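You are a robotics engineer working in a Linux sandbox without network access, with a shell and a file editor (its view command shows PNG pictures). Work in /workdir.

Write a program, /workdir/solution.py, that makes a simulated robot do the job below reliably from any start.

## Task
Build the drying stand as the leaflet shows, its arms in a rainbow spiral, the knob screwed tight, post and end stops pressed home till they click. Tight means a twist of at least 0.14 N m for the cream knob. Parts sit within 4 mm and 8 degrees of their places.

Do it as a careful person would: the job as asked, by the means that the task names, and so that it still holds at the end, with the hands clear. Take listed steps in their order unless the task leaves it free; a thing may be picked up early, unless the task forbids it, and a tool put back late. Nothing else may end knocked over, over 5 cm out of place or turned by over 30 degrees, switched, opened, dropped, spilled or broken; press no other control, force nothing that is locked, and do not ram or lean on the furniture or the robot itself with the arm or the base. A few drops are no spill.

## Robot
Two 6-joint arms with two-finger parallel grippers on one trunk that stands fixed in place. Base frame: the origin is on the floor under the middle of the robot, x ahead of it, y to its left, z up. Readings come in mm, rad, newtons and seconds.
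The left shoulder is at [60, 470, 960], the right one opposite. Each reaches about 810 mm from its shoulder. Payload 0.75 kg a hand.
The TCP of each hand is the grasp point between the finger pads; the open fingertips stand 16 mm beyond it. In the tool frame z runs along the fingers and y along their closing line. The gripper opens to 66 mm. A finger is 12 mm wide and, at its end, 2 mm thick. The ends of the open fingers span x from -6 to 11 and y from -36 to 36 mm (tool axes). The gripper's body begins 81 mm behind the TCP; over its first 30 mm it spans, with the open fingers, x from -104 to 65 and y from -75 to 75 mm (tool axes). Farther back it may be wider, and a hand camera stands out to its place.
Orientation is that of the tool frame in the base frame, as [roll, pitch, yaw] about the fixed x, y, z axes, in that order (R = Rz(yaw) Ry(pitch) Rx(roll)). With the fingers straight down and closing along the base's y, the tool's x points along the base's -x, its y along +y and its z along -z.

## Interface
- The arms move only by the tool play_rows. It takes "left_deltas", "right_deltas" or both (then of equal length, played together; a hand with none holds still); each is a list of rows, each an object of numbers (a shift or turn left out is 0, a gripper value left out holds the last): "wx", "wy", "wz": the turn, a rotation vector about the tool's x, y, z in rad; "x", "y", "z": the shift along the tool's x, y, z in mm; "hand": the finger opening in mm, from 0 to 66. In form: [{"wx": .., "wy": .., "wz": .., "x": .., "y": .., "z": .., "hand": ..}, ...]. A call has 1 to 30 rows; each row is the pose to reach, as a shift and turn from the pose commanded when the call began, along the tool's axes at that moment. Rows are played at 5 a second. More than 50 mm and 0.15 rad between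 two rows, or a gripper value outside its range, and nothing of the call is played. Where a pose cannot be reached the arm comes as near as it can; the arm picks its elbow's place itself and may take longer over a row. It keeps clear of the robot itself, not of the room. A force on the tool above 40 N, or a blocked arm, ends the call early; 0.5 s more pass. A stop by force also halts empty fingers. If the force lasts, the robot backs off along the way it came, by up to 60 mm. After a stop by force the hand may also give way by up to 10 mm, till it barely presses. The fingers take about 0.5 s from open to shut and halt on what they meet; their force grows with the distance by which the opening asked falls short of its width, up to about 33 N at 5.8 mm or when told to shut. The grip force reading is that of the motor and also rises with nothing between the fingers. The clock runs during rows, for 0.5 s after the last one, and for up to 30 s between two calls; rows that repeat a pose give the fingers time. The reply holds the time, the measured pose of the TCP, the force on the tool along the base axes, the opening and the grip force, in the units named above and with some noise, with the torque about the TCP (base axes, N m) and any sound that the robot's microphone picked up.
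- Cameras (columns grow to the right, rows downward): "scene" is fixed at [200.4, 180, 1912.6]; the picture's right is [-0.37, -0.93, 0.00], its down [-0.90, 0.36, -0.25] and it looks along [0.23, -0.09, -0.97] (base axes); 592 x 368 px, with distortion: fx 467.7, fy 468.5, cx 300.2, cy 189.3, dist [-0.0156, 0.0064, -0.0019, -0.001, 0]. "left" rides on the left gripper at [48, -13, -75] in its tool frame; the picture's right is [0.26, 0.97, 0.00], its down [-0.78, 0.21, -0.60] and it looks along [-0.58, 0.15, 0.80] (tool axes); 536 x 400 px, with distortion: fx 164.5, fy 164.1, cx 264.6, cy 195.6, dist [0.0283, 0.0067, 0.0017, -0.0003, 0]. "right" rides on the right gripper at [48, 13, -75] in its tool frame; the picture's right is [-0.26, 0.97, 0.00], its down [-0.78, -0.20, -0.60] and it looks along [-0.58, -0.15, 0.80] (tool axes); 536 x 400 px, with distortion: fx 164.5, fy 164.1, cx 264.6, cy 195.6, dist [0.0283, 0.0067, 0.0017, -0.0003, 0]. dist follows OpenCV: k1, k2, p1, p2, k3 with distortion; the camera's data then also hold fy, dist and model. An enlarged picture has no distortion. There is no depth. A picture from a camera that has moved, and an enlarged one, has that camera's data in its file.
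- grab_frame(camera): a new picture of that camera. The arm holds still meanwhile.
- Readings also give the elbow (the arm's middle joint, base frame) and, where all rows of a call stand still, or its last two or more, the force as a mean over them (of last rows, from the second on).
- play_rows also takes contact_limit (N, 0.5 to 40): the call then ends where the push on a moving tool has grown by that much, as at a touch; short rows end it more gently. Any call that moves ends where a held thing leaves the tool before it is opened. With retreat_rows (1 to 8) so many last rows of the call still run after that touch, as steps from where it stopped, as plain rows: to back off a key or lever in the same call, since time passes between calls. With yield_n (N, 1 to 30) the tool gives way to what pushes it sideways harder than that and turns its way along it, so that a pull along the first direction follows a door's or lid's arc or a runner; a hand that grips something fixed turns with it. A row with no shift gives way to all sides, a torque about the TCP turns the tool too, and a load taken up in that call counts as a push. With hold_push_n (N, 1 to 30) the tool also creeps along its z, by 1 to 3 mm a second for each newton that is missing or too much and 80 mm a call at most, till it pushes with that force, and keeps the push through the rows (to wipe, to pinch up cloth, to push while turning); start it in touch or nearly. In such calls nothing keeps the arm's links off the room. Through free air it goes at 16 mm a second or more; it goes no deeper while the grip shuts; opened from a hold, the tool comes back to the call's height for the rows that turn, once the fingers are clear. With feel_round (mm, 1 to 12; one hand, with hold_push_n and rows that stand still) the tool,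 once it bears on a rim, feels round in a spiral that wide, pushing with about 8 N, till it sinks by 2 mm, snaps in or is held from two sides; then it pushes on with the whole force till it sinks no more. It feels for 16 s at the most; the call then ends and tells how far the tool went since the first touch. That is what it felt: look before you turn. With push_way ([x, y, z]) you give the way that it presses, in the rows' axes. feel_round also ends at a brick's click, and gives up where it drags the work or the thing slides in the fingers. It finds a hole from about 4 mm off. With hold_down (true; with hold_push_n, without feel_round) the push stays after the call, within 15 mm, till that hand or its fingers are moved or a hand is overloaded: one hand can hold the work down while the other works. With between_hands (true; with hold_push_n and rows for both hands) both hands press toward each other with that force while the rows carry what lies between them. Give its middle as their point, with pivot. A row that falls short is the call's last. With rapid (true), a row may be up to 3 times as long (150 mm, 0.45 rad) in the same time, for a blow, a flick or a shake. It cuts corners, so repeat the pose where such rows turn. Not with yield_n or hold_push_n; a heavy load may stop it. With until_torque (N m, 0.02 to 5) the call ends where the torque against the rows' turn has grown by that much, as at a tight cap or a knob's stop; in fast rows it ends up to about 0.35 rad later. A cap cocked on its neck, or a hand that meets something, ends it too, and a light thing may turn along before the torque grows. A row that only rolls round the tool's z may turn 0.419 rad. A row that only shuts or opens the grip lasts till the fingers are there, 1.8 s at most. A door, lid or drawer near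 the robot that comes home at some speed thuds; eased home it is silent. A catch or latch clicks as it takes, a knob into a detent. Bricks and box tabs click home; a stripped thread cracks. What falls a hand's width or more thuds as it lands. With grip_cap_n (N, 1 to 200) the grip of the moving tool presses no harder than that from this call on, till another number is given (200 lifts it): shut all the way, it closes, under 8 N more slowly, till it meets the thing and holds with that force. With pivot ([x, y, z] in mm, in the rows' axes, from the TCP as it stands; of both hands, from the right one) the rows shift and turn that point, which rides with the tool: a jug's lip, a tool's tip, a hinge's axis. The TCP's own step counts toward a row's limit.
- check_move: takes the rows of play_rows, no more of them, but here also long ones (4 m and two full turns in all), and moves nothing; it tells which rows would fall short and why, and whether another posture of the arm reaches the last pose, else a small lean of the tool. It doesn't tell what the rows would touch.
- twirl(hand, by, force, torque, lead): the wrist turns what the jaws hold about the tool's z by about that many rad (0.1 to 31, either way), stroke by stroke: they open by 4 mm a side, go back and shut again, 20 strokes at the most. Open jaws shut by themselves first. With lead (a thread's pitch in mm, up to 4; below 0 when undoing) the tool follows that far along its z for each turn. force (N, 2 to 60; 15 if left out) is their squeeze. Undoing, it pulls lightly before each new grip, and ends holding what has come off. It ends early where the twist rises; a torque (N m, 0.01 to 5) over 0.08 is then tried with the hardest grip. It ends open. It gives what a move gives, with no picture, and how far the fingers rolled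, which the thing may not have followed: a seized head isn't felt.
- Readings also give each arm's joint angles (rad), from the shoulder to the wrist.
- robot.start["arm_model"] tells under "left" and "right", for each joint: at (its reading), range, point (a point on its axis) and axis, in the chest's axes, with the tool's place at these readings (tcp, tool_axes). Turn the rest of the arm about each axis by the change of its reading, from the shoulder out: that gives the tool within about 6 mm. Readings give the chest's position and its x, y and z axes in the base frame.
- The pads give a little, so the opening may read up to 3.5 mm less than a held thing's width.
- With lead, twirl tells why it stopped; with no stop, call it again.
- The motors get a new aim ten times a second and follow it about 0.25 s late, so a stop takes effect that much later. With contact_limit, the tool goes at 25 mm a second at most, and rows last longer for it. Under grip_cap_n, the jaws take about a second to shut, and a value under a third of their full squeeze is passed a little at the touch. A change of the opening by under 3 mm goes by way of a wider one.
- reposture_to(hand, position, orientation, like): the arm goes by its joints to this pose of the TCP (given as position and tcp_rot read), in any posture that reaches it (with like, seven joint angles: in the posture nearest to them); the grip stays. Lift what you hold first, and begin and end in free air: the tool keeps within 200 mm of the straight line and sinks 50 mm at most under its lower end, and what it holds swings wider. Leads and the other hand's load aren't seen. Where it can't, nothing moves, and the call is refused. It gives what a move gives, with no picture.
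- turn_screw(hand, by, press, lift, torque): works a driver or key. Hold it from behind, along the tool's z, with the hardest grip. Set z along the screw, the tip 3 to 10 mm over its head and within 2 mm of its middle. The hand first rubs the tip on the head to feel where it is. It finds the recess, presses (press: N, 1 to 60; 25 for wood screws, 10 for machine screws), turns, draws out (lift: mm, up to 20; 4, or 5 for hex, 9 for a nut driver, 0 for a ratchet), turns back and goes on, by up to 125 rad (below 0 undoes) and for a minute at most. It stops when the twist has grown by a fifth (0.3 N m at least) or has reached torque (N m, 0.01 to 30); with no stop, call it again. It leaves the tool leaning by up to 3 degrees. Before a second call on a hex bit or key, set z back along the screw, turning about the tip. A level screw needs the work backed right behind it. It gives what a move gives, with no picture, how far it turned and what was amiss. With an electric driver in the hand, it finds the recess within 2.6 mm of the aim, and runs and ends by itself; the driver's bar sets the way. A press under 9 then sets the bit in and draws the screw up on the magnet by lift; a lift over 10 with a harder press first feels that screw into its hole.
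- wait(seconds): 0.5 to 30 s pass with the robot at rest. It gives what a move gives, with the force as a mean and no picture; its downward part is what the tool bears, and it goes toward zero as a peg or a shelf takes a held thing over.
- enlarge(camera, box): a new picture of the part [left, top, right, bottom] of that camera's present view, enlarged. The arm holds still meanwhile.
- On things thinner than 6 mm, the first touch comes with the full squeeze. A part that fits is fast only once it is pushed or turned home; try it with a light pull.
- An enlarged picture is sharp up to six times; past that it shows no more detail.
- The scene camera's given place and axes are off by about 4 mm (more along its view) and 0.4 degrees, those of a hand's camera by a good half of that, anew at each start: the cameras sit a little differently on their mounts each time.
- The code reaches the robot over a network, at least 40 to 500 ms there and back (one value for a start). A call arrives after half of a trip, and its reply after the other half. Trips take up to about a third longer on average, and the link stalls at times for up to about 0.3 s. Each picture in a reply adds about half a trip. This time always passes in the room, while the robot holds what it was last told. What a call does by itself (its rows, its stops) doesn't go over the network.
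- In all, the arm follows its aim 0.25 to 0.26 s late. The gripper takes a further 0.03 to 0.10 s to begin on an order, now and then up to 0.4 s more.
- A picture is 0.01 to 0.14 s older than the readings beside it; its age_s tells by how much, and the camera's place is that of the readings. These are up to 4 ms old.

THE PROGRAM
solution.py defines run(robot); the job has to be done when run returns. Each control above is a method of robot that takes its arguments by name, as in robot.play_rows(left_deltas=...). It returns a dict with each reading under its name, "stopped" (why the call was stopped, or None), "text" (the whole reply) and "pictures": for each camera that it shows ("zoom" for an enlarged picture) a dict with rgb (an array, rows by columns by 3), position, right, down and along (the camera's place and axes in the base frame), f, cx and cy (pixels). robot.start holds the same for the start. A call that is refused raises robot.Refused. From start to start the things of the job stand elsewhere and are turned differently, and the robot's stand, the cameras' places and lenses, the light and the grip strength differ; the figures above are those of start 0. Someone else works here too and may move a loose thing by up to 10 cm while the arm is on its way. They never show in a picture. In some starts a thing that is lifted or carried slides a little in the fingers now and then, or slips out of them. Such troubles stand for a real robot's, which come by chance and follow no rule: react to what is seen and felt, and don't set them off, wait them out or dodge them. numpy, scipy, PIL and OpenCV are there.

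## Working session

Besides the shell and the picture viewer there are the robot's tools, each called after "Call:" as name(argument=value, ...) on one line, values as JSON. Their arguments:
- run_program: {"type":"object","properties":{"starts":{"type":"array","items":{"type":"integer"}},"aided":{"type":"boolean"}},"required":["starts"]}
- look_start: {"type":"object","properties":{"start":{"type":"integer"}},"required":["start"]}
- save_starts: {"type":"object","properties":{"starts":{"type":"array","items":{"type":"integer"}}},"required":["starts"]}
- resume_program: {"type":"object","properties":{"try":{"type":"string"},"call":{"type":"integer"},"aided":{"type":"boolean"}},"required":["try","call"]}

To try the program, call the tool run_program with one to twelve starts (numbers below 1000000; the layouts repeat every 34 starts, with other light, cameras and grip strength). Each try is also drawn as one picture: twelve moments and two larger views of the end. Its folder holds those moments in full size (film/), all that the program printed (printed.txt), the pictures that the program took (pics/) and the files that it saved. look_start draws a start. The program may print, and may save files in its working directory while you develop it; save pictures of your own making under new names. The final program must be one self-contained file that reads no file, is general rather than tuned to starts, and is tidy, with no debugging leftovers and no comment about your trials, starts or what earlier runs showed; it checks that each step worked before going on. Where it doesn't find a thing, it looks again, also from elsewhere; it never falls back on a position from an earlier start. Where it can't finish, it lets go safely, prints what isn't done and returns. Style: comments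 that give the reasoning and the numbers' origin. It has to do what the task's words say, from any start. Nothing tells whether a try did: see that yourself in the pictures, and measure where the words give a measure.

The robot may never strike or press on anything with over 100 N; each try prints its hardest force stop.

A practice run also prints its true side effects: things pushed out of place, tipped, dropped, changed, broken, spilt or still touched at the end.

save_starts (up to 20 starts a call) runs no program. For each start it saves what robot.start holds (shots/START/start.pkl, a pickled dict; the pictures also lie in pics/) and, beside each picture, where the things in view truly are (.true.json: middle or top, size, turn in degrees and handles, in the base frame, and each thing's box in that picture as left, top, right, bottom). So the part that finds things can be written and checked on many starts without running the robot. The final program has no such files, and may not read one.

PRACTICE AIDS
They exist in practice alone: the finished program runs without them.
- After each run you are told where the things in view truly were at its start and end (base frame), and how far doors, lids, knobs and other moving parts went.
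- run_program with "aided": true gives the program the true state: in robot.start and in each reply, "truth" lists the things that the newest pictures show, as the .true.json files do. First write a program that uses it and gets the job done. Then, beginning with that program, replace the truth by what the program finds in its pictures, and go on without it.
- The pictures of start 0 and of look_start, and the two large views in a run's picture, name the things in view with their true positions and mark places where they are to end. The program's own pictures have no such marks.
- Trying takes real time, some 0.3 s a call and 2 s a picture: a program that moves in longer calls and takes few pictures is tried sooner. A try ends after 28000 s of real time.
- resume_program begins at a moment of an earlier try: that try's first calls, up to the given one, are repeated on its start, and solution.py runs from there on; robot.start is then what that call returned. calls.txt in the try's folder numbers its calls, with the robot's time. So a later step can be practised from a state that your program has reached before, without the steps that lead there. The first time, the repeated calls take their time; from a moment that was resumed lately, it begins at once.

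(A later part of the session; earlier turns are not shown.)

```bash
cd /workdir; cat src/f_world.py src/g_planning.py
```

```text
from e_finding import *

# ------------------------------------------------------ what lies where
FLAT, FLIPPED, LYING = np.eye(4), turn(0, np.pi), turn(1, np.pi / 2)
# The ways a thing may lie: its pose over the floor, the height of its clearest outline from
# above, and the headings to try (degrees: step and range). The first way is the usual one.
RESTS = {
    "foot": [(FLAT, 10, 1, 1)],
    "dish": [(FLAT, 20, 1, 1), (shift(z=18) @ FLIPPED, 14, 1, 1)],
    "arm": [(FLAT, 14, 3, 360), (shift(z=19) @ FLIPPED, 20, 3, 360), (shift(z=13) @ turn(0, np.pi / 2), 20, 3, 360)],
    "cradle": [(FLAT, 3, 1.5, 180)],
    "post": [(shift(z=7) @ LYING, 14, 2, 360)],
    "sleeve": [(FLAT, 60, 1, 1), (shift(z=13) @ LYING, 14, 6, 180)],
    "knob": [(FLAT, 20, 1, 1), (shift(z=16.5) @ LYING, 14, 10, 360)],
    "collar": [(FLAT, 10, 1, 1)],
    "stop": [(FLAT, 20, 1, 1), (shift(z=9.5) @ LYING, 10, 10, 360)],
}
IN_CRADLE = shift(-100.3, 0, 18.6) @ LYING
STOPS = [f"{colour} arm's stop" for colour in HUES]
SURE = 0.55  # share of a part's outline that must lie on edges


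class Part:
    def __init__(self, name, kind):
        self.name, self.kind = name, kind
        self.pose, self.state = None, "lost"  # or "loose", "held", "fitted"

    @property
    def shape(self):
        return SHAPES[self.kind]

    @property
    def middle(self):
        return carry(self.pose, self.shape.middle)[0]


def refine(views, things, frame, spread, search=None, others=(), rounds=6):
    """Fit one motion to all the things (shape, pose); spread and search are along the frame's axes.
    Returns the motion, and the share of the outlines on edges in all pictures and in the last."""
    cameras = inv(np.array([view.pose() for view in views]))[:, None]
    shapes, poses = zip(*things, *others)
    poses, moving = np.array(poses), np.arange(len(poses))[:, None, None] < len(things)
    back = np.linalg.inv(frame)  # in full, or rounding errors would grow from fit to fit

    def motion(x):
        return frame @ twist(x) @ back

    x, hits, counts = fit(views, shapes, lambda x: cameras @ np.where(moving, motion(x) @ poses, poses),
                          np.array(spread, float), search, rounds, wanted=len(things))
    return motion(x), hits.sum() / max(counts.sum(), 25), hits[-1].sum() / max(counts[-1].sum(), 25)


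def best_views(views, point, count=8):
    """The pictures that show this place largest and from above."""
    def worth(view):
        camera = view.pose()
        near = carry(inv(camera), point)[0]
        pixel = view.pixels(near)
        if near[2] < 20 or not view.within(pixel, 10) or not view.open_area[int(pixel[1]), int(pixel[0])]:
            return 0
        return view.focal[0] * (camera[2, 3] - point[2]) / np.dot(near, near)
    return sorted([v for v in views if worth(v) > 0], key=worth)[-count:]


class World:
    """The mat and the parts, as last seen."""

    def __init__(self):
        kinds = {**{kind: kind for kind in RESTS if kind not in ("arm", "stop")},
                 **dict.fromkeys(HUES, "arm"), **dict.fromkeys(STOPS, "stop")}
        self.parts = {name: Part(name, kind) for name, kind in kinds.items()}
        self.mat = None

    def inside_mat(self, x, y):
        """How far a place is within the mat's edge; below zero outside."""
        back = inv(self.mat)
        return np.minimum(*[MAT_SIZE[k] / 2 - np.abs(back[k, 0] * x + back[k, 1] * y + back[k, 3]) for k in (0, 1)])

    def floor(self, x, y):
        if self.mat is None:
            return MAT_TOP + 0 * x
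        return np.where(self.inside_mat(x, y) > 0, MAT_TOP, TABLE_TOP)

    def others(self, *parts, around=None):
        """Shape and pose of all things but these that lie or stand somewhere known."""
        return [(p.shape, p.pose) for p in self.parts.values() if p not in parts and p.state in ("loose", "fitted")
                and (around is None or np.linalg.norm(p.middle - around) < 120 + p.shape.radius)]

    def taken(self, shape, pose):
        """Would a thing there share room with a part that is known already?"""
        inwards = shape.middle - shape.edges[::3, :3]
        points = carry(pose, shape.edges[::3, :3] + 5 * inwards / np.linalg.norm(inwards, axis=1)[:, None])
        return any(np.mean(other.distance(carry(inv(place), points)) < 0) > 0.15
                   for other, place in self.others(around=carry(pose, shape.middle)[0]))

    def guesses(self, kind, views, top, maps, ways):
        """Rough poses for a part of this kind, the likeliest first."""
        cradle = self.parts["cradle"]
        if kind == "post" and cradle.state == "loose":
            yield from (cradle.pose @ turn(2, way) @ IN_CRADLE for way in (0, np.pi))
        for rest, height, step, span in RESTS[kind][ways]:
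            if height not in maps:
                maps[height] = top.edges(views, height)
            for score, pose in top.matches(maps[height], SHAPES[kind], rest, height, np.arange(0, span, step) * DEG):
                if score > 0.15:
                    yield shift(z=self.floor(*carry(pose, SHAPES[kind].middle)[0, :2])) @ pose

    def checked(self, shape, pose, views):
        """Fit a guess to the pictures, flat as guessed and then free to lean. Returns share and pose."""
        middle = carry(pose, shape.middle)[0]
        near, others = best_views(views, middle), self.others(around=middle)
        if not near:
            return 0, pose
        best, tip = (0, pose), 4 / shape.radius
        # Before the mat is known the arms' errors are too, so that heights and tilts mean little.
        for leaning in (True,) if self.mat is None else (False, True):
            motion, share, _ = refine(near, [(shape, pose)], shift(*middle),
                                      [5, 5, 4, 2 * tip, 2 * tip, 0.1] if leaning else [5, 5, 1.5, 1e-3, 1e-3, 0.1],
                                      [2, 2, 2, tip, tip, 0.02] if leaning else [2, 2, 1, 0, 0, 0.02], others, 5)
            if self.mat is None or share > best[0] + 0.04 and abs(carry(motion, middle)[0, 2] - middle[2]) < 5 + 3 * leaning:
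                best = share, motion @ pose
            if best[0] > 0.7 or self.mat is None or abs(self.inside_mat(*middle[:2])) > shape.radius + 3:
                break  # only across the mat's edge may a part lean
        return best

    def search(self, views, kinds=RESTS, region=WHOLE_TABLE, sure=SURE):
        """Look for the lost parts of these kinds: big ones first, and the usual way of lying first."""
        top, maps = TopView(region, self.floor), {}
        for ways, kind in itertools.product((slice(0, 1), slice(1, None)), kinds):
            shape, lost = SHAPES[kind], [p for p in self.parts.values() if p.kind == kind and p.state == "lost"]
            found = []
            for pose in self.guesses(kind, views, top, maps, ways) if lost else ():
                if not self.taken(shape, pose):
                    found.append(self.checked(shape, pose, views))
                if len(found) >= 2 * len(lost) + 3 or sum(f[0] > 0.7 for f in found) >= len(lost) + (kind == "post"):
                    break
            for share, pose in sorted(found, key=lambda f: -f[0]):
                if share > sure and lost and not self.taken(shape, pose):
                    part = self.parts[colour_of(views, pose)] if kind == "arm" else lost[0]
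                    if part in lost:
                        lost.remove(part)
                        part.pose, part.state = pose, "loose"
                        note("found", part.name, share, pose[:3, 3], lean(pose) / DEG)  # dev
                elif share > 0.42: note("rejected", kind, share, pose[:3, 3])  # dev

    def find_mat(self, views):
        top = TopView(WHOLE_TABLE)
        headings = np.arange(-12, 12.1, 0.5) * DEG
        mat = shift(z=MAT_TOP) @ top.matches(top.edges(views, 0), SHAPES["mat"], FLAT, 0, headings)[0][1]
        self.mat = refine(views, [(SHAPES["mat"], mat)], mat, [8, 8, 0.01, 1e-5, 1e-5, 0.02],
                          [3, 3, 0, 0, 0, 0.005])[0] @ mat

    def calibrate(self, arms, views, slack):
        """Fit the arms' errors to the parts that lie flat, well within the mat or well off it."""
        flat = [p for p in self.parts.values() if p.state == "loose" and lean(p.pose) < 6 * DEG
                and np.ptp(self.floor(*carry(p.pose, p.shape.edges[:, :3])[:, :2].T)) == 0]
        if len(flat) < 4:
            raise Trouble("too few parts are in sight")
        poses = [shift(*p.pose[:2, 3], self.floor(*p.middle[:2])) @ turn(2, heading(p.pose)) for p in flat]
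        for part, pose in zip(flat, align_finely(arms, views, [p.shape for p in flat], poses, slack)):
            part.pose = pose

    def take_stock(self, arms, views):
        """From the first pictures: the arms' errors, by the big parts, and then all that lies there."""
        align_roughly(arms, views)
        self.search(views, ["foot", "dish", "arm"], sure=0.3)
        self.calibrate(arms, views, 2.0)
        self.calibrate(arms, views, 0.7)
        self.find_mat(views)
        for part in self.parts.values():
            part.state = "lost"
        self.search(views)
        self.calibrate(arms, views, 0.4)


def colour_of(views, pose):
    """The colour of the arm that lies there, from the hues along its bar."""
    points = carry(pose, [(x, 0, 8) for x in range(20, 105, 5)])
    colours = []
    for view in best_views(views, carry(pose, SHAPES["arm"].middle)[0]):
        pixels = view.pixels(carry(inv(view.pose()), points))
        columns, rows = pixels[view.within(pixels)].round().astype(int).T
        colours.append(view.rgb[rows, columns][view.open_area[rows, columns] > 0])
    hue, saturation, _ = hue_and_depth(np.concatenate(colours)[None])
    mean = np.angle(np.sum(saturation * np.exp(1j * hue * DEG)), deg=True)
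    return min(HUES, key=lambda name: abs(wrap(mean - HUES[name], 360)))
from f_world import *

# ---------------------------------------------------------------- planning


def box_points(low, high, step=12):
    axes = [np.linspace(a, b, int(np.ceil((b - a) / step)) + 1) for a, b in zip(low, high)]
    points = np.stack(np.meshgrid(*axes), -1).reshape(-1, 3)
    return points[((points == low) | (points == high)).any(1)]


@functools.cache
def hand_points(side, opening):
    """Points all over a hand, in the tool's frame, and the room that each is to have (mm)."""
    heights = np.linspace(FINGER[-1, 0], FINGER[0, 0] - 1.5, 18)
    finger = finger_points(np.array([np.interp(heights, FINGER[::-1, 0], c) for c in FINGER[::-1].T]).T, opening)
    points = np.concatenate([
        finger, finger * [1, -1, 1],
        box_points((-20, -75, -103), (27, 75, -70)),  # rail
        box_points((-104, -25, -133), (-45, 25, -88)),  # the big camera
        box_points((41, 4, -96), (62, 22, -74)) * [1, 1 if side == "right" else -1, 1],  # the small one
        box_points((-40, -30, -220), (30, 30, -103), 20)])  # motor and wrist
    return points, np.interp(points[:, 2], [-70, 10], [6, 0])


def pinch(height, depth, tilt):
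    """Fingers on an upright thing: depth mm from their tips they pass its axis at about this
    height, but their lower corner stays 2 mm over its underside."""
    aside = np.clip(tilt / (20 * DEG), -1, 1) * (depth < 7) * 4
    height = max(height, 2 + depth * np.cos(tilt) + (8 - abs(aside)) * abs(np.sin(tilt)))
    return shift(z=height) @ pointing(0, tilt) @ shift(-aside, 0, depth - 16)


def grasps(places, height, depth, tilts, liked):
    """All tool poses in a part's frame for these places and tilts, and how much each is disliked."""
    tilts = np.array(tilts) * DEG
    poses = np.array(places)[:, None] @ np.array([pinch(height, depth, t) for t in tilts])
    dislike = np.tile(((tilts - liked * DEG) / (35 * DEG)) ** 2, len(places))
    return poses.reshape(-1, 4, 4), dislike


AROUND = turn(2, np.arange(0, 360, 15) * DEG)
SIXTHS, HALVES = AROUND[::4], AROUND[::12]
SMALL_TILTS, BIG_TILTS = range(-45, 50, 5), [t for t in range(-90, 95, 5) if abs(t) >= 40]
# The width between the fingers, and the grasps. A positive tilt has the camera underneath.
WIDTHS = {"foot": 34, "post": 14, "dish": 3, "sleeve": 26, "arm": 8, "collar": 30, "knob": 33, "stop": 19}
GRASPS = {
    "foot": grasps(AROUND, 29, 12, SMALL_TILTS, 10),
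    "post": grasps(AROUND[::2], 68, 10, BIG_TILTS, 60),
    "dish": grasps([t @ shift(y=y) for t in AROUND for y in (-55, 55)], 11, 6, SMALL_TILTS, 20),
    "sleeve": grasps(AROUND, 42, 12, range(-90, 95, 5), 40),
    "arm": grasps([shift(x) @ t for x in (42, 50, 58) for t in HALVES], 7, 5, SMALL_TILTS, -10),
    "collar": grasps(AROUND, 5, 3, SMALL_TILTS, 0),
    "knob": grasps(AROUND, 14, 11, SMALL_TILTS, 0),
    "stop": grasps(AROUND, 11, 8, SMALL_TILTS, 0),
}
# At the stand, the knob is turned by the wrist's roll, and the camera has to see under a stop.
SEATING = {**GRASPS, "knob": grasps(AROUND, 14, 11, [0], 0), "stop": grasps(AROUND, 11, 8, range(0, 45, 5), 15)}
STAND_OFF = 65  # mm from which a part is looked at before the fingers go round it
LIFT = 45
SIGHT = np.array([-0.17, 0, 0.985])  # from the camera, well clear of the fingertips


class Planner(Arm):
    """An arm that knows the room it needs."""

    def __init__(self, robot, side, world):
        super().__init__(robot, side)
        self.world = world
        self.load, self.grip = None, None  # the part that is held, and its pose in the tool's frame

    def room(self, q, opening, things, load=()):
        """For each set of readings, the least room (mm) that hand, forearm and load have to spare."""
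        q = np.atleast_2d(q)
        points, needs = hand_points(self.side, round(opening))
        points, needs = np.r_[points, np.reshape(load, (-1, 3))], np.r_[needs, np.zeros(len(load)), [45] * 8]
        elbow, wrist = (SHOULDER[self.side] + frame[:, None, :3, 3] for frame in links(q)[2:4])
        points = np.concatenate([carry(self.tool(q), points),
                                 elbow + np.linspace(0, 1, 8)[:, None] * (wrist - elbow)], 1)
        spare = points[..., 2] - self.world.floor(points[..., 0], points[..., 1]) - needs
        least = np.minimum(spare.min(1), 40)
        for shape, pose in [(SHAPES["behind"], self.world.mat), *things]:
            near = shape.distance(carry(inv(pose), points[:, ::25].reshape(-1, 3))).reshape(len(q), -1).min(1) < 100
            if near.any():
                least[near] = np.minimum(least[near], (shape.distance(carry(inv(pose), points[near])) - needs).min(1))
        return least

    def outline(self):
        """Points of the load, in the tool's frame."""
        return carry(self.grip, self.load.shape.edges[::12, :3]) if self.load else ()

    def strain(self, q):
        """How awkward postures are: near a joint's end, stretched out, or with the wrist straight."""
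        soft = np.array([20, 15, 25, 60, 20, 30]) * DEG
        nearness = np.maximum(1 - np.minimum(q - LOWEST, HIGHEST - q) / soft, 0)
        return np.nan_to_num((nearness ** 2).sum(-1) * 3 + 0.1 * q[..., 5] ** 2, nan=np.inf)

    def raised(self, pose, height):
        """The pose lifted, and drawn in a little, as the reach shrinks with the height."""
        inwards = SHOULDER[self.side][:2] - pose[..., :2, 3]
        inwards *= 0.2 * height / np.linalg.norm(inwards, axis=-1, keepdims=True)
        return shift(inwards[..., 0], inwards[..., 1], height) @ pose

    def taking(self, poses):
        """Readings (on the last axis but one) for taking hold at these tool poses: before, there, after."""
        return self.solve(np.stack([poses @ shift(z=-STAND_OFF), poses, self.raised(poses, LIFT)], -3))

    def giving(self, poses, rise):
        """The same for coming down by rise mm to these tool poses and backing away."""
        return self.solve(np.stack([shift(z=rise) @ poses, poses, poses @ shift(z=-40)], -3))

    def spare(self, q, part, things):
        """The room along the way through these readings, with the fingers open for the part."""
        return self.room(np.concatenate([np.linspace(q[0], q[1], 5), np.linspace(q[1], q[2], 3)[1:]]),
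                         WIDTHS[part.kind] + 16, things).min()

    def plan(self, part, goals, rise, start=None, cost=0.0, more=(), seating=True):
        """The best way to bring the part to one of the goals, from start or as it is held.
        Returns (cost, grasp, goal), or None."""
        held = start is None and self.load is part
        start = part.pose if start is None else start
        holds, dislike = (inv(self.grip)[None], np.zeros(1)) if held else (SEATING if seating else GRASPS)[part.kind]
        things = [*self.world.others(part), *more]
        taking = self.taking(start @ holds)
        costs = dislike + (0 if held else self.strain(taking).max(-1))
        able = np.nonzero(np.isfinite(costs))[0]
        giving = self.giving(np.array(goals)[:, None] @ holds[able], rise)
        costs = costs[able] + np.reshape(cost, (-1, 1)) + self.strain(giving).max(-1)
        known = {}

        def tightness(q, pose):
            key = tuple(np.round(q[1], 3))
            if key not in known:
                spare = min(self.spare(q, part, things), self.clear_of(part, pose, q[1]))
                known[key] = np.inf if spare < -1 else max(2 - spare, 0) / 2
            return known[key]

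        best = None
        for g, k in zip(*np.unravel_index(np.argsort(costs, axis=None), costs.shape)):
            total = costs[g, k]
            if total >= (best[0] if best else np.inf):
                break
            total += 0 if held else tightness(taking[able[k]], start)
            total += tightness(giving[g, k], goals[g]) if total < np.inf else 0
            if total < (best[0] if best else np.inf):
                best = total, holds[able[k]], goals[g]
        return best

    def ease(self, part, starts, goals, rise):
        """The least strain with which the part could be brought to a goal from each start, room aside."""
        holds, dislike = SEATING[part.kind]
        costs = dislike + self.strain(self.giving(goals[:, None] @ holds, rise)).max(-1).min(0)
        able = np.argsort(costs)[:len(costs) // 2]
        near = np.linalg.norm(starts[:, :2, 3] - SHOULDER[self.side][:2], axis=1) < 760
        ease = np.full(len(starts), np.inf)
        ease[near] = (costs[able] + self.strain(self.solve(starts[near, None] @ holds[able]))).min(1)
        return ease

    def clear_of(self, part, pose, q):
        """The room between a part and the hand that holds it, the fingers apart."""
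        points, needs = hand_points(self.side, WIDTHS[part.kind])
        body = points[:, 2] < -69
        return (part.shape.distance(carry(inv(pose) @ self.tool(q), points[body])) - needs[body]).min()

    def vantage(self, point, distance, earlier=()):
        """Readings at which the camera sees the point past the fingers, unlike at the earlier ones."""
        turns = pointing(np.arange(0, 360, 20)[:, None] * DEG, np.arange(-30, 46, 15) * DEG).reshape(-1, 4, 4)
        q = self.solve(shift(*point) @ turns @ shift(*-self.mount[:3, 3] - distance * SIGHT))
        sights = turns[:, :3, :3] @ SIGHT
        costs = self.strain(q) + 0.3 * np.abs(q - self.q).sum(1) + 4 * (1 + sights[:, 2])
        for tool in map(self.tool, earlier):
            costs += 4 * np.exp(-np.sum((sights - tool[:3, :3] @ SIGHT) ** 2, 1) / 0.15) + turns[:, :3, 0] @ tool[:3, 0]
        for k in np.argsort(costs):
            if np.isfinite(costs[k]) and self.room(q[k], self.opening, self.world.others())[0] > 15:
                return q[k]
        raise Trouble("the place can't be looked at")

    def route(self, goal, opening):
        """Readings to pass on the way to the goal: straight if there is room, else over the top."""
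        things = self.world.others()
        load = self.outline()

        def spare(a, b):
            path = np.r_[[a], between(a, b, 0.3)]
            return path, self.room(path, opening, things, load)

        def ways_out(q):
            """Postures higher up that are reached from q without coming closer to anything."""
            tool, ways = self.tool(q), [[]]
            for back, height in ((0, 50), (0, 110), (60, 0), (60, 80), (0, 180), (60, 170), (0, 260)):
                for way in ([self.solve(self.raised(tool @ shift(z=-back), height))], [q - [0, height / 500, 0, 0, 0, 0]]):
                    if np.all(way[0] >= LOWEST):
                        room = spare(q, way[0])[1]
                        if room.min() >= min(room[0] - 1.5, 15):
                            ways.append(way)
                            break
            return ways

        best = (-np.inf, [])
        for hard in (False, True):
            ways = itertools.product(ways_out(self.q), ways_out(goal)) if hard else [([], [])]
            for out, back in sorted(ways, key=lambda w: np.abs(np.diff([self.q, *w[0], *w[1], goal], axis=0)).sum()):
                path, room = spare((out or [self.q])[0], (back or [goal])[0])
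                # The arm trails its aim, so the room has to grow with the distance from both ends.
                places = carry(self.tool(path), [(0, 0, 0), (-100, 0, -100)])
                ends = [np.linalg.norm(places - places[k], axis=2).max(1) for k in (0, -1)]
                wanted = np.minimum(22, np.minimum(room[0] + 0.1 * ends[0], room[-1] + 0.1 * ends[1]) - 1.5)
                if np.all(room >= wanted):
                    return out + back + [goal]
                best = max(best, (room.min(), out + back + [goal]), key=lambda b: b[0])
        if best[0] < 3:
            raise Trouble("no free way for the hand")
        return best[1]
```

```bash
cd /workdir; cat src/e_finding.py; cat dev/script.py; cat kl; cat dev/ov.py; cat src/devlog.py
```

```text
from d_views import *

# ------------------------------------------------------- finding the parts
# The leaflet's order of the arms, bottom first, with their hues in degrees.
HUES = {"red": 0, "orange": 27, "yellow": 50, "green": 135, "blue": 210, "purple": 270}
CELL = 1.5  # mm a pixel in top views
WHOLE_TABLE = np.array([[150.0, -850.0], [850.0, 700.0]])


class TopView:
    """Pictures laid onto the table, rows along x and columns along y."""

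    def __init__(self, region, floor=lambda x, y: MAT_TOP + 0 * x):
        self.corner = np.array(region[0], float)
        self.size = (np.ceil((np.array(region[1]) - self.corner) / CELL / 4) * 4).astype(int)
        # Projected at every fourth cell, and filled in between.
        self.x, self.y = np.meshgrid(*[c + CELL * (np.arange(0, n, 4) + 1.5) for c, n in zip(self.corner, self.size)],
                                     indexing="ij")
        self.floor = floor(self.x, self.y)

    def lay(self, view, height):
        """The part of the map that the view shows, its colours at that height, and their worth."""
        camera = view.pose()
        near = carry(inv(camera), np.stack([self.x, self.y, self.floor + height], -1))
        pixels = view.pixels(near)
        steep = (camera[2, 3] - self.floor - height) / np.linalg.norm(near, axis=-1)
        coarse = near[..., 2] / view.focal[0] / np.maximum(steep, 0.05)  # mm a pixel
        worth = view.within(pixels, 0) * (near[..., 2] > 20) * (steep > 0.4) * steep ** 2 / (1 + (coarse / 1.5) ** 4)
        rows, columns = np.nonzero(worth > 0.01)
        if len(rows) < 20:
            return None
        part = np.s_[rows.min():rows.max() + 1, columns.min():columns.max() + 1]
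        pixels, worth = (cv2.resize(a[part].astype(np.float32), None, fx=4, fy=4) for a in (pixels, worth))
        sigma = float(np.clip(np.round(0.8 * CELL / np.median(coarse[rows, columns])) / 2, 0.5, 4))
        colours = cv2.remap(view.blurred(sigma), pixels, None, cv2.INTER_LINEAR)
        worth *= cv2.erode(cv2.remap(view.open_area, pixels, None, cv2.INTER_NEAREST), np.ones((3, 3))) > 0
        return tuple(slice(4 * s.start, 4 * s.stop) for s in part), colours, worth

    def colours(self, views, height=0.0):
        total = np.zeros((*self.size, 4), np.float32)
        for part, colours, worth in filter(None, (self.lay(v, height) for v in views)):
            total[part] += np.dstack([colours * worth[..., None], worth])
        return (total[..., :3] / (total[..., 3:] + 1e-6)).astype(np.uint8)

    def edges(self, views, height):
        """Edges that all pictures show at this height, as vectors of twice their direction."""
        total = np.zeros((*self.size, 3), np.float32)
        for part, colours, worth in filter(None, (self.lay(v, height) for v in views)):
            along_x, along_y = (cv2.Sobel(colours, cv2.CV_32F, *d, scale=1 / 8) for d in ((0, 1), (1, 0)))
            xx, yy, xy = ((a * b) @ np.ones(3, np.float32)
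                          for a, b in ((along_x, along_x), (along_y, along_y), (along_x, along_y)))
            gain = worth / (xx + yy + 8 ** 2)
            total[part] += np.dstack([(xx - yy) * gain, 2 * xy * gain, worth])
        return total[..., :2] / (total[..., 2:] + 0.02)

    def matches(self, edges, shape, rest, height, headings):
        """The best places and headings for the shape's outline from above, lying as rest says."""
        points, tangents = shape.outline(inv(rest)[:3, :3] @ [0, 0, 1e4])
        points, tangents = carry(rest, points), tangents @ rest[:3, :3].T
        keep = (np.abs(points[:, 2] - height) < 7.5) & (np.abs(tangents[:, 2]) < 0.5)
        points, directions = points[keep], np.arctan2(tangents[keep, 1], tangents[keep, 0]) + np.pi / 2
        middle = np.r_[(points.min(0) + points.max(0))[:2] / 2, 0]
        half = int(np.linalg.norm((points - middle)[:, :2], axis=1).max() / CELL) + 2
        best, angles = np.full(self.size, -1.0, np.float32), np.zeros(self.size)
        for angle in headings:
            cells = np.round(carry(turn(2, angle), points - middle)[:, :2] / CELL).astype(int) + half
            cells, first = np.unique(cells, axis=0, return_index=True)
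            score = 0
            for k, wave in enumerate((np.cos, np.sin)):
                kernel = np.zeros((2 * half + 1,) * 2, np.float32)
                kernel[tuple(cells.T)] = wave(2 * (directions[first] + angle)) / len(cells)
                score = score + cv2.filter2D(edges[..., k], -1, kernel, borderType=cv2.BORDER_CONSTANT)
            angles[score > best] = angle
            best = np.maximum(best, score)
        found = []
        for _ in range(40):
            cell = np.unravel_index(best.argmax(), best.shape)
            found.append((best[cell], shift(*(self.corner + CELL * np.array(cell))) @ turn(2, angles[cell])
                          @ shift(*-middle) @ rest))
            cv2.circle(best, (int(cell[1]), int(cell[0])), 8, -1, -1)
        return found


def hue_and_depth(colours):
    hue, saturation, value = cv2.split(cv2.cvtColor(colours, cv2.COLOR_RGB2HSV))
    return hue * 2.0, saturation / 255, value


def align_roughly(arms, views):
    """First estimate of the arms' errors: a spot on the table must lie alike in all pictures."""
    top, sift, height = TopView(WHOLE_TABLE), cv2.SIFT_create(300, contrastThreshold=0.02), 8.0
    spots, looks, source = [], [], []
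    for k, view in enumerate(views):
        laid = top.lay(view, height)
        if laid:
            part, colours, worth = laid
            inner = cv2.erode((worth > 0.02).astype(np.uint8), np.ones((7, 7)), borderValue=0)
            keys, descriptors = sift.detectAndCompute(colours.max(2), inner)
            for key, descriptor in zip(keys, [] if descriptors is None else descriptors):
                cell = np.array(key.pt[::-1]) + [part[0].start, part[1].start]
                spots.append([*(top.corner + CELL * cell), MAT_TOP + height, key.size, key.angle])
                looks.append(descriptor / np.linalg.norm(descriptor))
                source.append(k)
    spots, looks, source = np.array(spots), np.array(looks), np.array(source)
    # The readings are off by up to 6 degrees, which is some 40 mm on the table for either picture.
    likeness = looks @ looks.T * ((cdist(spots[:, :2], spots[:, :2]) < 80) & (source[:, None] < source))
    one, two = np.nonzero(likeness > 0.85)
    alike = ((np.abs(np.log(spots[one, 3] / spots[two, 3])) < 0.3) & (np.abs(wrap(spots[one, 4] - spots[two, 4], 360)) < 20)
             & (cdist(*[[v.q for v in views]] * 2)[source[one], source[two]] > 0.1))
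    one, two = one[alike], two[alike]
    if len(one) < 40:
        raise Trouble("the pictures have too little in common")
    model = joint_model(arms, views, [np.eye(4)])
    spread = np.tile(ERROR_SPREAD, len(arms))
    near = carry(model(np.r_[0 * spread, 0, 0, 0])[source, 0], spots[:, None, :3])

    def misses(x):
        cameras = inv(model(np.r_[x * spread, 0, 0, 0])[:, 0])[source]
        eyes, points = cameras[:, :3, 3], carry(cameras, near)[:, 0]
        places = eyes + (points - eyes) * (MAT_TOP + height - eyes[:, 2:]) / (points - eyes)[:, 2:]
        return (places[one] - places[two])[:, :2]

    x = np.zeros(len(spread))
    for tolerance in (40, 30, 20, 14, 10, 7, 5, 4, 3, 3):
        off = misses(x)
        slopes = np.stack([(misses(x + e) - off) / 1e-3 for e in np.eye(len(x)) * 1e-3], -1)
        weights = 1 / (1 + (off ** 2).sum(1) / tolerance ** 2) ** 2 / (3 + tolerance) ** 2
        x -= np.linalg.solve(np.eye(len(x)) + np.einsum("p,pui,puj->ij", weights, slopes, slopes),
                             x + np.einsum("p,pui,pu->i", weights, slopes, off))
    model(np.r_[x * spread, 0, 0, 0], adopt=True)


def joint_model(arms, views, poses):
    """The model for fitting each arm's errors together with a shift and turn of each flat-lying thing."""
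    count = len(arms) * len(ERROR_SPREAD)
    owner = np.array([arms.index(view.arm) for view in views])
    q, poses = np.array([view.q for view in views]), np.array(poses)

    def model(x, adopt=False):
        errors, moves = x[:count].reshape(len(arms), -1), x[count:].reshape(-1, 3).T
        moved = turn(2, moves[2]) @ poses
        moved[:, :3, 3] = poses[:, :3, 3] + np.c_[moves[0], moves[1], 0 * moves[0]]
        cameras = np.zeros((len(views), 4, 4))
        for k, arm in enumerate(arms):
            cameras[owner == k] = arm.tool(q[owner == k], errors[k]) @ arm.lens(errors[k])
            if adopt:
                arm.errors = errors[k]
        return moved if adopt else inv(cameras)[:, None] @ moved
    return model


def align_finely(arms, views, shapes, poses, slack):
    """Fit the arms' errors and the poses of flat-lying things to all edges in all pictures."""
    model = joint_model(arms, views, poses)
    spread = np.r_[np.tile(ERROR_SPREAD, len(arms)), np.tile([10, 10, 0.1], len(poses))]
    search = slack * np.r_[np.tile(ERROR_SPREAD, len(arms)) / 12, np.tile([1, 1, 0.01], len(poses))]
    start = np.r_[np.ravel([arm.errors for arm in arms]), np.zeros(3 * len(poses))]
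    return model(fit(views, shapes, model, spread, search, start=start)[0], adopt=True)
from kn import *
def script(job):
    P=job.parts
    for s in STOPS[1:]:
        job.mount(P[s])
    note.checkpoint(job,'all stops')
#!/bin/bash
cut -c1-135 /workdir/runs/$1_start*/log.txt | grep -v -E "settle|  move " | sed 's/ tool .*-5[0-9.]* / z /; s/ q6 [-0-9.]*//; s/M \[[-0-9.]* [-0-9.]* /M /; s/ lag6 [-0-9.]*//; s/\]//g'
# ov.py RUN from to [cols] [scale] : montage of overlays
import sys,glob,cv2,os
from tools import grid,rundir
d=rundir(sys.argv[1]); a=sys.argv[2]
fs=sorted(glob.glob(d+'/ov/*.jpg')); n=lambda f:int(os.path.basename(f)[:4])
if ',' in a: fs=[f for f in fs if n(f) in map(int,a.strip(',').split(','))]; rest=sys.argv[3:]
else: fs=[f for f in fs if int(a)<=n(f)<=int(sys.argv[3])]; rest=sys.argv[4:]
grid([cv2.imread(f) for f in fs],int(rest[0]) if rest else 3,scale=float(rest[1]) if len(rest)>1 else .8); print([n(f) for f in fs])
import numpy as np,time,sys
OUT=[sys.stdout]; CALLS=[0]
def fmt(a):
    if isinstance(a,(float,np.floating)): return f'{a:.2f}'
    if isinstance(a,np.ndarray): return '['+' '.join(f'{v:.1f}' for v in a.ravel())+']'
    return str(a)
def note(*a):
    print(f'{CALLS[0]:4d}',*map(fmt,a),file=OUT[0],flush=True)
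note.picture=lambda *a:None
note.save=lambda *a:None
note.checkpoint=lambda *a:None
```

View /workdir/start0/pics/000_scene.png

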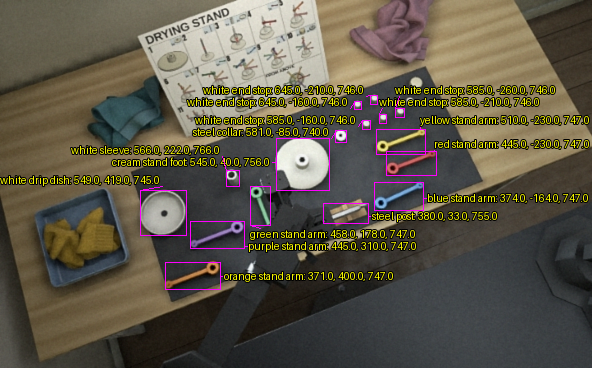

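```bash
cd /workdir; ls runs/051_start0 runs/051_start0/film; ./kl 051 | head -120
```

```text
runs/051_start0:
calls.txt
film
film.png
log.txt
ov
pics
printed.txt
solution.py

runs/051_start0/film:
00_1038s.png
01_1038s.png
02_1092s.png
03_1092s.png
04_1092s.png
05_1092s.png
06_1151s.png
07_1151s.png
08_1151s.png
09_1151s.png
10_1166s.png
11_1166s.png
 716 RESUMED /workdir/dev/ck/050_start0_716.npy 0.30
 716 fetch orange arm's stop 0.09 None
 718   look_at orange arm's stop 0.92 0.92 [0.9 -0.2 -0.6 [-0.1 -0.4 2.5
 720   look_at orange arm's stop 0.93 0.93 [-0.3 -0.0 0.5 [-0.0 -0.1 -3.4
 722   look_at orange arm's stop 0.90 0.88 [-0.1 -0.0 0.2 [-0.0 -0.0 4.0
 723   closed 17.60
 725   hold orange arm's stop 0.87 [-1.5 0.1 0.4 -0.1 0.3 0.0 17.60
 726 CHECKPOINT orange arm's stop held clock 1093.50 real 18
 726   lookout [0.0 0.0 26.0
 726   lookout [0.0 40.0 12.0
 728   hold orange arm's stop 0.49 [-2.4 -0.6 1.6 -2.2 8.8 0.8 17.60
 729   base 0.58 0.58 [-2.3 3.7 1.0 [-0.1 -0.2 -2.7
 731   hold orange arm's stop 0.43 [-0.6 -0.2 0.3 -1.5 3.1 0.9 17.60
 732   base 0.54 0.53 [-1.7 3.2 -0.2 [-0.1 -0.1 -2.7
 733    enter [0.7 -0.5 7.0 [0.0 0.3 -0.3 [5.7 -0.8 -0.2
 734    enter [0.6 -0.0 5.7 [0.0 0.0 0.0 [-0.7 -1.9 1.6
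 735    enter [-0.8 -0.3 2.4 [0.7 0.1 0.3 [-1.8 -1.0 0.4
 736    enter [-0.3 -0.2 2.0 [0.6 0.2 0.2 [-3.0 -0.4 -1.3
 737    enter [0.2 -0.0 0.7 [1.0 0.3 0.1 [-2.8 -1.1 1.1
 738    enter [0.4 0.8 -1.6 [0.1 -0.6 0.1 [-3.4 0.7 0.6
 739    enter [0.3 0.4 -3.6 [0.9 -0.7 0.3 [-3.0 0.8 0.3
 740    lower [1.6 1.2 -3.8 [-2.3 -1.0 -1.9 [0.3 0.7 3.5
 740    press [1.6 1.2 -3.8 [-2.3 -1.0 -1.9 [0.3 0.7 3.5 0
 741 REPLY play_rows None ['heard: pop'
 741    press [1.7 0.6 -8.1 [0.0 0.0 0.0 [-5.6 -1.0 1.4 0
 742    press [1.7 0.7 -10.3 [0.2 -0.2 0.1 [-6.6 0.8 1.3 0
 743 REPLY play_rows None ['heard: snap'
 743    press [1.4 0.6 -12.9 [0.3 -0.0 0.2 [-5.3 2.2 3.3 1
 747   look_at orange arm's stop 0.78 0.78 [1.0 0.7 -2.3 [0.4 -0.8 0.6
 747   seated [0.8 1.1 -2.3 0.6 -0.6 0.6
 747 fetch yellow arm's stop 1.37 None
 749   look_at yellow arm's stop 0.92 0.92 [1.3 0.1 -1.0 [0.1 -0.5 -0.2
 751   look_at yellow arm's stop 0.71 0.75 [-0.9 -0.4 1.2 [-0.2 0.8 -0.9
 754   look_at yellow arm's stop 0.71 0.82 [0.0 0.0 -0.3 [0.2 -1.0 3.7
 755   closed 17.60
 757   hold yellow arm's stop 0.75 [-2.3 0.0 1.0 -0.1 -0.1 0.0 17.60
 758 CHECKPOINT yellow arm's stop held clock 1130.50 real 94
 758   lookout [0.0 0.0 12.0
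 758   lookout [0.0 0.0 68.0
 760   hold yellow arm's stop 0.89 [0.1 -0.0 -0.0 0.0 0.1 -0.0 17.60
 761   base 0.20 0.20 [-0.7 0.6 0.9 [-0.0 -0.2 -7.0
 763   hold yellow arm's stop 0.91 [0.0 0.0 -0.0 0.0 -0.0 0.0 17.60
 764   base 0.19 0.22 [-1.6 3.8 4.7 [-0.0 -0.2 -7.0
 766    enter [-0.3 -0.9 4.2 [0.1 0.8 -1.0 [0.6 -0.9 1.7
 767    enter [-0.3 -1.0 1.6 [1.1 1.3 0.1 [-3.6 -0.4 -1.2
 768    enter [1.1 -0.6 2.1 [0.6 1.9 0.0 [0.4 -0.6 -0.7
 769    enter [0.6 -0.1 2.8 [0.4 1.9 -0.2 [4.0 -1.2 -2.5
 770    enter [0.8 0.2 2.3 [0.2 0.9 -0.9 [-1.5 -0.6 0.7
 771    enter [0.2 -0.3 3.3 [0.0 0.0 0.0 [4.2 -0.2 -1.4
 772    enter [-0.5 -0.3 2.4 [-0.5 -0.0 -1.7 [0.5 0.8 1.5
 773    enter [-1.2 -0.1 -1.0 [-0.1 -0.1 -0.9 [-3.1 0.2 0.4
 774    enter [-1.1 -0.0 -0.9 [0.5 -0.3 -1.0 [-3.6 1.3 -0.1
 775    enter [-0.9 -0.1 -1.5 [1.4 -0.4 -0.3 [-2.9 1.1 0.7
 776    enter [0.1 -0.2 -1.8 [1.0 -0.4 0.0 [-3.7 -0.1 -0.3
 777    enter [-0.0 -0.4 -3.1 [0.3 0.1 -0.9 [-4.1 1.4 -0.3
 778    enter [0.6 -0.5 -4.5 [-0.2 0.2 -1.5 [-3.0 0.5 0.9
 779    lower [0.4 -0.8 -2.7 [-0.4 0.1 -0.7 [0.3 -0.2 3.2
 779    press [0.4 -0.8 -2.7 [-0.4 0.1 -0.7 [0.3 -0.2 3.2 0
 780    press [0.8 -1.4 -4.5 [0.2 0.6 -0.2 [-4.2 0.9 1.0 0
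 781    press [1.9 -2.1 -4.9 [-0.3 0.8 -2.1 [-3.1 0.0 3.2 0
 782    press [1.1 -3.2 -7.6 [0.1 0.8 -1.5 [-4.9 0.4 2.3 0
 783    press [1.0 -3.4 -10.0 [-0.1 0.8 -1.6 [-4.5 1.5 2.1 0
 784    press [2.1 -3.8 -11.5 [-0.2 0.5 -1.6 [-3.4 0.6 3.6 0
 785    press [3.5 -3.9 -12.7 [-1.3 0.0 -2.9 [-2.7 1.0 4.3 0
 786    press [4.0 -4.7 -14.3 [-0.7 0.1 -2.5 [-4.8 0.6 5.7 0
 791   look_at yellow arm's stop 0.26 0.26 [11.3 -13.2 -11.0 [0.8 2.2 0.9
 791 Traceback (most recent call last):
  File "/workdir/dev/harness.py", line 49, in run
    import script; script.script(job)
                   ~~~~~~~~~~~~~^^^^^
  File "/workdir/dev/script.py", line 5, in script
    job.mount(P[s)
    ~~~~~~~~~^^^^^^
  File "/workdir/src/i_job.py", line 386, in mount
    hand.look_at(part, [)
    ~~~~~~~~~~~~^^^^^^^^^^
  File "/workdir/src/h_hand.py", line 120, in look_at
    raise Trouble(f"the {part.name} is not where it was")
a_geometry.Trouble: the yellow arm's stop is not where it was

 791 END real 188 clock 1166.10
```

```bash
cd /workdir; grep -h -E "CHECKPOINT|END" runs/025_*/log.txt runs/026_*/log.txt runs/029_*/log.txt runs/031_*/log.txt runs/032_*/log.txt | cut -c1-100; ./kl 031 | tail -32; ./kl 032 | head -50
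```

```text
  66 CHECKPOINT surveyed clock 79.30 real 91
 162 CHECKPOINT foot clock 229.10 real 202
 172 CHECKPOINT post held clock 243.40 real 211
 226 CHECKPOINT dish held clock 329.80 real 270
 272 CHECKPOINT sleeve held clock 405.40 real 321
 287 END real 337 clock 429.70
 228 CHECKPOINT dish held clock 331.10 real 2
 280 CHECKPOINT sleeve held clock 417.10 real 62
 309 CHECKPOINT red held clock 466.20 real 100
 359 CHECKPOINT orange held clock 552.50 real 163
 387 CHECKPOINT yellow held clock 594.60 real 197
 435 CHECKPOINT green held clock 673.20 real 259
 462 CHECKPOINT blue held clock 711.00 real 293
 512 CHECKPOINT purple held clock 789.00 real 354
 541 CHECKPOINT collar held clock 829.60 real 388
 559 END real 409 clock 851.70
 542 CHECKPOINT collar held clock 830.80 real 1
 598 CHECKPOINT knob held clock 900.80 real 70
 607 CHECKPOINT knob aimed clock 913.50 real 85
 614 CHECKPOINT knob on clock 919.60 real 97
 614 END real 97 clock 919.60
 660 CHECKPOINT stroke 4 clock 997.20 real 129
 709 CHECKPOINT screwed clock 1078.10 real 425
 709 END real 425 clock 1078.10
 680 CHECKPOINT near clock 1038.90 real 116
 695 END real 177 clock 1051.20
 661 shut lag [3.7 -24.1 -7.7 -2.0 0.5 1.9 M 0.02 F [4.2 -0.6 -0.1 open 31.30
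 662   turn lag [0.2 -22.4 -8.5 0.4 8.3 5.2 M 0.09 F [6.3 -1.6 -0.4 open 31.00
 663   turn lag [1.1 -23.3 -7.1 3.8 5.0 13.4 M 0.06 F [2.3 0.1 -0.2 open 29.50
 664   turn lag [2.6 -23.5 -6.5 2.5 5.8 7.4 M 0.14 F [5.3 -0.7 0.5 open 29.50
 666 back lag [1.8 -22.2 -8.9 2.3 0.3 -5.9 M -0.10 F [3.4 0.1 -0.4 open 47.50
 667 fit 0.78 [-0.9 -2.2 1.4
 670 shut lag [-0.6 -8.7 -11.4 -2.5 -0.6 4.6 M 0.05 F [-3.8 1.3 -0.3 open 29.50
 671   turn lag [-1.6 -10.0 -10.5 -1.5 -0.4 13.6 M 0.12 F [-2.9 0.4 0.3 open 29.50
 672   turn lag [-0.2 -10.4 -11.2 -2.5 2.2 11.3 M 0.07 F [-1.1 -0.3 0.9 open 29.50
 673   turn lag [-0.8 -9.5 -13.0 -1.8 0.1 9.7 M 0.09 F [-1.6 0.6 -0.2 open 29.50
 675 back lag [1.0 -10.1 -11.4 0.9 -0.5 -5.4 M -0.10 F [-0.1 0.0 0.8 open 48.20
 676 fit 0.83 [-0.9 -2.2 0.2
 681 shut lag [5.7 -20.3 -12.1 0.6 -3.4 0.8 M -0.08 F [-1.5 -0.1 -0.8 open 30.20
 682   turn lag [5.6 -19.2 -13.9 1.2 0.2 6.8 M 0.09 F [-2.2 -1.5 -0.1 open 29.90
 683   turn lag [5.3 -19.5 -13.5 3.9 0.9 7.0 M 0.06 F [0.2 -1.3 -1.3 open 29.90
 684   turn lag [5.5 -19.9 -12.7 1.8 -3.0 7.5 M 0.14 F [-3.0 -1.0 -0.1 open 29.50
 686 back lag [3.7 -18.8 -11.6 -1.4 -2.1 -5.4 M -0.08 F [1.1 -0.7 -0.6 open 47.50
 687 fit 0.82 [-1.0 -2.0 -0.9
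 690 shut lag [-6.0 -11.2 -8.2 -2.9 -1.4 2.6 M 0.07 F [-2.2 1.2 0.1 open 31.00
 691   turn lag [-7.2 -10.8 -8.1 -3.6 7.8 9.1 M 0.11 F [2.8 1.1 -0.3 open 30.60
 692   turn lag [1.1 -11.9 -7.8 2.3 9.2 15.3 M 0.08 F [3.4 -0.8 1.2 open 30.60
 693   turn lag [10.8 -12.3 -6.8 4.7 6.8 15.3 M 0.16 F [4.6 -3.2 0.7 open 29.50
 695 back lag [6.0 -12.6 -7.0 2.1 -1.0 -4.5 M -0.04 F [0.7 -1.3 -0.1 open 47.50
 696 fit 0.15 [-0.4 -3.3 0.6
 704 shut lag [24.5 -9.8 -6.7 18.6 -4.0 4.3 M 0.03 F [-0.3 -5.0 3.9 open 30.60
 705 REPLY play_rows stopped in row 6 (right hand): the held thing left the tool; the commanded pose is now the measured one [
 705   turn lag [0.0 0.0 0.0 0.0 0.0 0.0 M -0.10 F [-3.9 -2.1 1.2 open 21.20
 706 REPLY play_rows stopped in row 3 (right hand): the held thing left the tool; the commanded pose is now the measured one [
 706   turn lag [0.0 0.0 0.0 0.0 0.0 0.0 M -0.03 F [-2.8 -0.5 -1.1 open 12.60
 707   turn lag [1.4 4.7 -0.9 -3.5 -4.8 16.4 M 0.08 F [-4.3 0.5 5.8 open 0.00
 709 CHECKPOINT screwed clock 1078.10 real 425
 709 END real 425 clock 1078.10
 660 RESUMED /workdir/dev/ck/031_start0_660.npy 0.40
 662 turn lag [2.2 -8.3 2.6 1.6 6.1 7.8 M 0.00 F [3.7 -0.1 0.3 open 29.50 z 969.9
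 665 fit 0.78 [-0.7 -2.4 1.3
 665    truth [('cream stan', [468.0, -509.0, 750.0, -82.0, 0), ('orange sta', [417.0, -489.0, 861.0, 158.0, 0)
 668 turn lag [-1.5 3.1 -2.3 -2.7 1.2 8.6 M 0.08 F [1.6 0.8 1.0 open 29.20 z 968.4
 671 fit 0.81 [-0.8 -2.3 0.3
 671    truth [('cream stan', [468.0, -509.0, 750.0, -82.0, 0), ('orange sta', [417.0, -489.0, 862.0, 158.0, 0)
 675 turn lag [5.7 -7.4 3.1 0.7 2.5 6.7 M 0.07 F [5.1 -1.1 -0.4 open 29.50 z 967.5
 678 fit 0.84 [-0.9 -3.5 -0.9
 678    truth [('cream stan', [467.0, -510.0, 750.0, -83.0, 0), ('orange sta', [417.0, -489.0, 862.0, 157.0, 0)
 680 CHECKPOINT near clock 1038.90 real 116
 681 shut lag [2.4 6.2 -2.9 -0.7 -2.0 0.1 M 0.11 F [-4.4 0.2 -0.1 open 29.90 z 967.3
 682 push lag [1.9 12.1 -1.7 -0.7 -1.8 0.3 M 0.13 F [-4.7 0.7 1.4 open 29.90 z 967.2
 683 push lag [0.6 16.9 -1.1 0.7 -1.5 0.4 M 0.07 F [-4.2 0.5 3.5 open 29.90 z 967.2
 684 push lag [0.4 21.1 -0.1 0.7 -1.4 0.3 M 0.08 F [-3.7 0.4 6.2 open 29.90 z 967.1
 685 push lag [0.2 22.7 4.3 0.8 -7.0 2.1 M 0.13 F [-7.7 0.1 7.8 open 29.90 z 967.0
 686 push lag [0.3 27.1 3.4 0.9 -7.0 4.2 M 0.15 F [-6.1 0.1 10.9 open 29.90 z 967.0
 687 REPLY play_rows None ['heard: pop'
 687   turn lag [-1.2 24.6 7.0 1.0 -3.6 27.9 M 0.56 F [-5.7 -0.1 9.6 open 29.50 z 966.9
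 688    truth [('cream stan', [467.0, -510.0, 750.0, -83.0, 0), ('orange sta', [420.0, -484.0, 862.0, 151.0, 0)
 689   turn lag [-0.2 23.3 8.6 4.6 -5.2 26.4 M 0.60 F [-4.9 -0.8 9.2 open 30.60 z 966.8
 690    truth [('cream stan', [467.0, -510.0, 750.0, -83.0, 0), ('orange sta', [420.0, -483.0, 861.0, 150.0, 0)
 691   turn lag [5.2 21.8 10.3 6.1 -3.1 20.7 M 0.52 F [-2.0 -2.5 11.1 open 30.20 z 966.6
 692    truth [('cream stan', [467.0, -510.0, 750.0, -83.0, 0), ('orange sta', [420.0, -483.0, 861.0, 150.0, 0)
 695    truth [('cream stan', [467.0, -510.0, 750.0, -83.0, 0), ('orange sta', [420.0, -483.0, 862.0, 150.0, 0)
 695 END real 177 clock 1051.20
```

```bash
cd /workdir; ./kl 050 | head -24 | cut -c1-120; ls -d runs/*start8* runs/*start0* | head -30 | tr '\n' ' '; stat -c '%w %y %n' runs/*start8*/log.txt; cat dev/tools.py | head -40
```

```text
 680 RESUMED /workdir/dev/ck/032_start0_680.npy 0.20
 682 [("red arm's stop", 'loose', array([ 583.7 , -162.61,  746.35)), ("orange arm's stop", 'loose', array([ 601.86, -29
 682 fetch red arm's stop 0.28 None
 684   look_at red arm's stop 0.90 0.90 [1.4 -0.0 -0.9 [0.1 -0.5 -0.1
 686   look_at red arm's stop 0.89 0.88 [-0.0 0.0 0.0 [-0.0 0.0 3.5
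 689   look_at red arm's stop 0.75 0.74 [-0.3 -0.1 0.4 [-0.1 -0.2 12.6
 690   closed 17.60
 692   hold red arm's stop 0.81 [-1.3 -0.3 0.1 -0.1 0.3 0.0 17.60
 693 CHECKPOINT red arm's stop held clock 1057.10 real 27
 693   lookout [0.0 0.0 19.0
 693   lookout [-20.0 -34.6 12.0
 695   hold red arm's stop 0.82 [-0.0 -0.0 0.1 -0.1 0.1 -0.0 17.60
 696   base 0.67 0.67 [2.7 -1.4 -0.2 [0.2 0.8 -1.0
 698   hold red arm's stop 0.85 [0.0 -0.0 -0.0 0.1 -0.0 -0.1 17.60
 699   base 0.64 0.61 [3.0 -1.4 -0.5 [0.2 0.8 -1.0
 700    enter [-0.0 1.8 3.3 [0.0 -1.9 -0.3 [0.7 0.2 1.9
 701    enter [0.3 -0.6 3.4 [-0.1 -0.8 -1.2 [1.8 0.1 2.6
 702    enter [-0.9 -1.9 1.1 [-0.0 0.6 -0.5 [-1.7 -0.8 1.3
 703    enter [-0.2 -0.8 -0.1 [-0.2 0.9 -0.0 [-3.9 -0.6 0.6
 704    enter [0.3 -0.4 0.3 [-0.3 1.7 0.0 [-3.9 -1.2 0.5
 705    enter [0.5 0.0 -0.7 [-0.5 1.4 -0.4 [-3.0 -1.1 0.8
 706    enter [0.5 0.5 -1.4 [-0.6 0.2 -1.7 [-1.3 -2.0 2.8
 707    enter [-0.7 -0.8 -1.5 [-0.1 0.3 0.0 [5.2 0.0 -1.0
 708    enter [-0.2 -0.6 -2.3 [-0.3 0.4 -0.8 [-4.8 -2.3 1.0
runs/002_start0 runs/003_start0 runs/004_start0 runs/005_start0 runs/006_start0 runs/007_start0 runs/009_start0 runs/010_start0 runs/011_start0 runs/011_start8 runs/012_start0 runs/013_start8 runs/014_start8 runs/015_start0 runs/016_start0 runs/017_start0 runs/018_start0 runs/019_start0 runs/020_start0 runs/021_start0 runs/022_start0 runs/023_start0 runs/024_start0 runs/025_start0 runs/026_start0 runs/027_start0 runs/028_start0 runs/029_start0 runs/030_start0 runs/031_start0 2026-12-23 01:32:57.713092329 +0000 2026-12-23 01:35:01.353097544 +0000 runs/013_start8/log.txt
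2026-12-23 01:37:11.393103029 +0000 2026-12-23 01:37:50.137799804 +0000 runs/014_start8/log.txt
import sys,pickle,json,glob,time
sys.path.insert(0,'/workdir/src')
from d_views import *
np.set_printoptions(precision=2,suppress=True,linewidth=190)
def grid(ims,cols,out='/tmp/a.png',scale=1):
    h=max(i.shape[0] for i in ims);w=max(i.shape[1] for i in ims)
    M=np.zeros(((len(ims)+cols-1)//cols*h,cols*w,3),np.uint8)
    for k,i in enumerate(ims): M[k//cols*h:k//cols*h+i.shape[0],k%cols*w:k%cols*w+i.shape[1]]=i
    cv2.imwrite(out,M if scale==1 else cv2.resize(M,None,fx=scale,fy=scale,interpolation=cv2.INTER_AREA))
def draw(view,items,cam=False,mask=True,text=None):
    im=view.rgb[...,::-1].copy(); C=np.eye(4) if cam else inv(view.pose())
    shapes=[s for s,_ in items]; poses=[C@p for _,p in items]
    for i,(s,p) in enumerate(zip(shapes,poses)):
        P,_=view.sighted(s,p,in_the_way(shapes,poses,i),gap=5)
        for u in view.pixels(carry(p,P)) if len(P) else []: cv2.circle(im,tuple(np.round(u*8).astype(int)),5,(255,0,255),-1,cv2.LINE_AA,3)
    if mask: cv2.drawContours(im,cv2.findContours(view.open_area,cv2.RETR_LIST,cv2.CHAIN_APPROX_SIMPLE)[0],-1,(0,120,0),1)
    if text: cv2.putText(im,text,(5,390),0,.5,(0,255,255),1,cv2.LINE_AA)
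    return im
def load_survey(s,run='011'):
    st,log=pickle.load(open(f'/workdir/runs/{run}_start{s}/survey.pkl','rb'))
    R=type('R',(),{'start':st}); arms={k:Arm(R,k) for k in ('right','left')}; views=[]
    for side,q,op,ps in log:
        a=arms[side]; a.q,a.opening=q,op
        for p in ps: p['rgb']=cv2.imdecode(p['rgb'],1); views.append(View(p,a))
    return arms,views,st['truth']
STARTS=(0,1,2,3,5,8,11,14,17,19)
def revive(rec):
    side,errors,mount,d,op,png,items=rec
    a=Arm.__new__(Arm); a.side,a.errors,a.mount,a.opening,a.q=side,errors,mount,op,d['q']
    v=View.__new__(View); v.__dict__.update(d); v.arm=a; v.rgb=cv2.imdecode(png,1); v.blurs={}; v.fingers=fingers_shape(op); v.screens=[(v.fingers,np.eye(4))]
    return v,[(SHAPES[k],p) for k,p in items]
def rundir(n): return sorted(glob.glob(f'/workdir/runs/{n}*'))[0]
def shot(run,call): return revive(pickle.load(open(f'{rundir(run)}/ov/{int(call):04d}.pkl','rb')))
```

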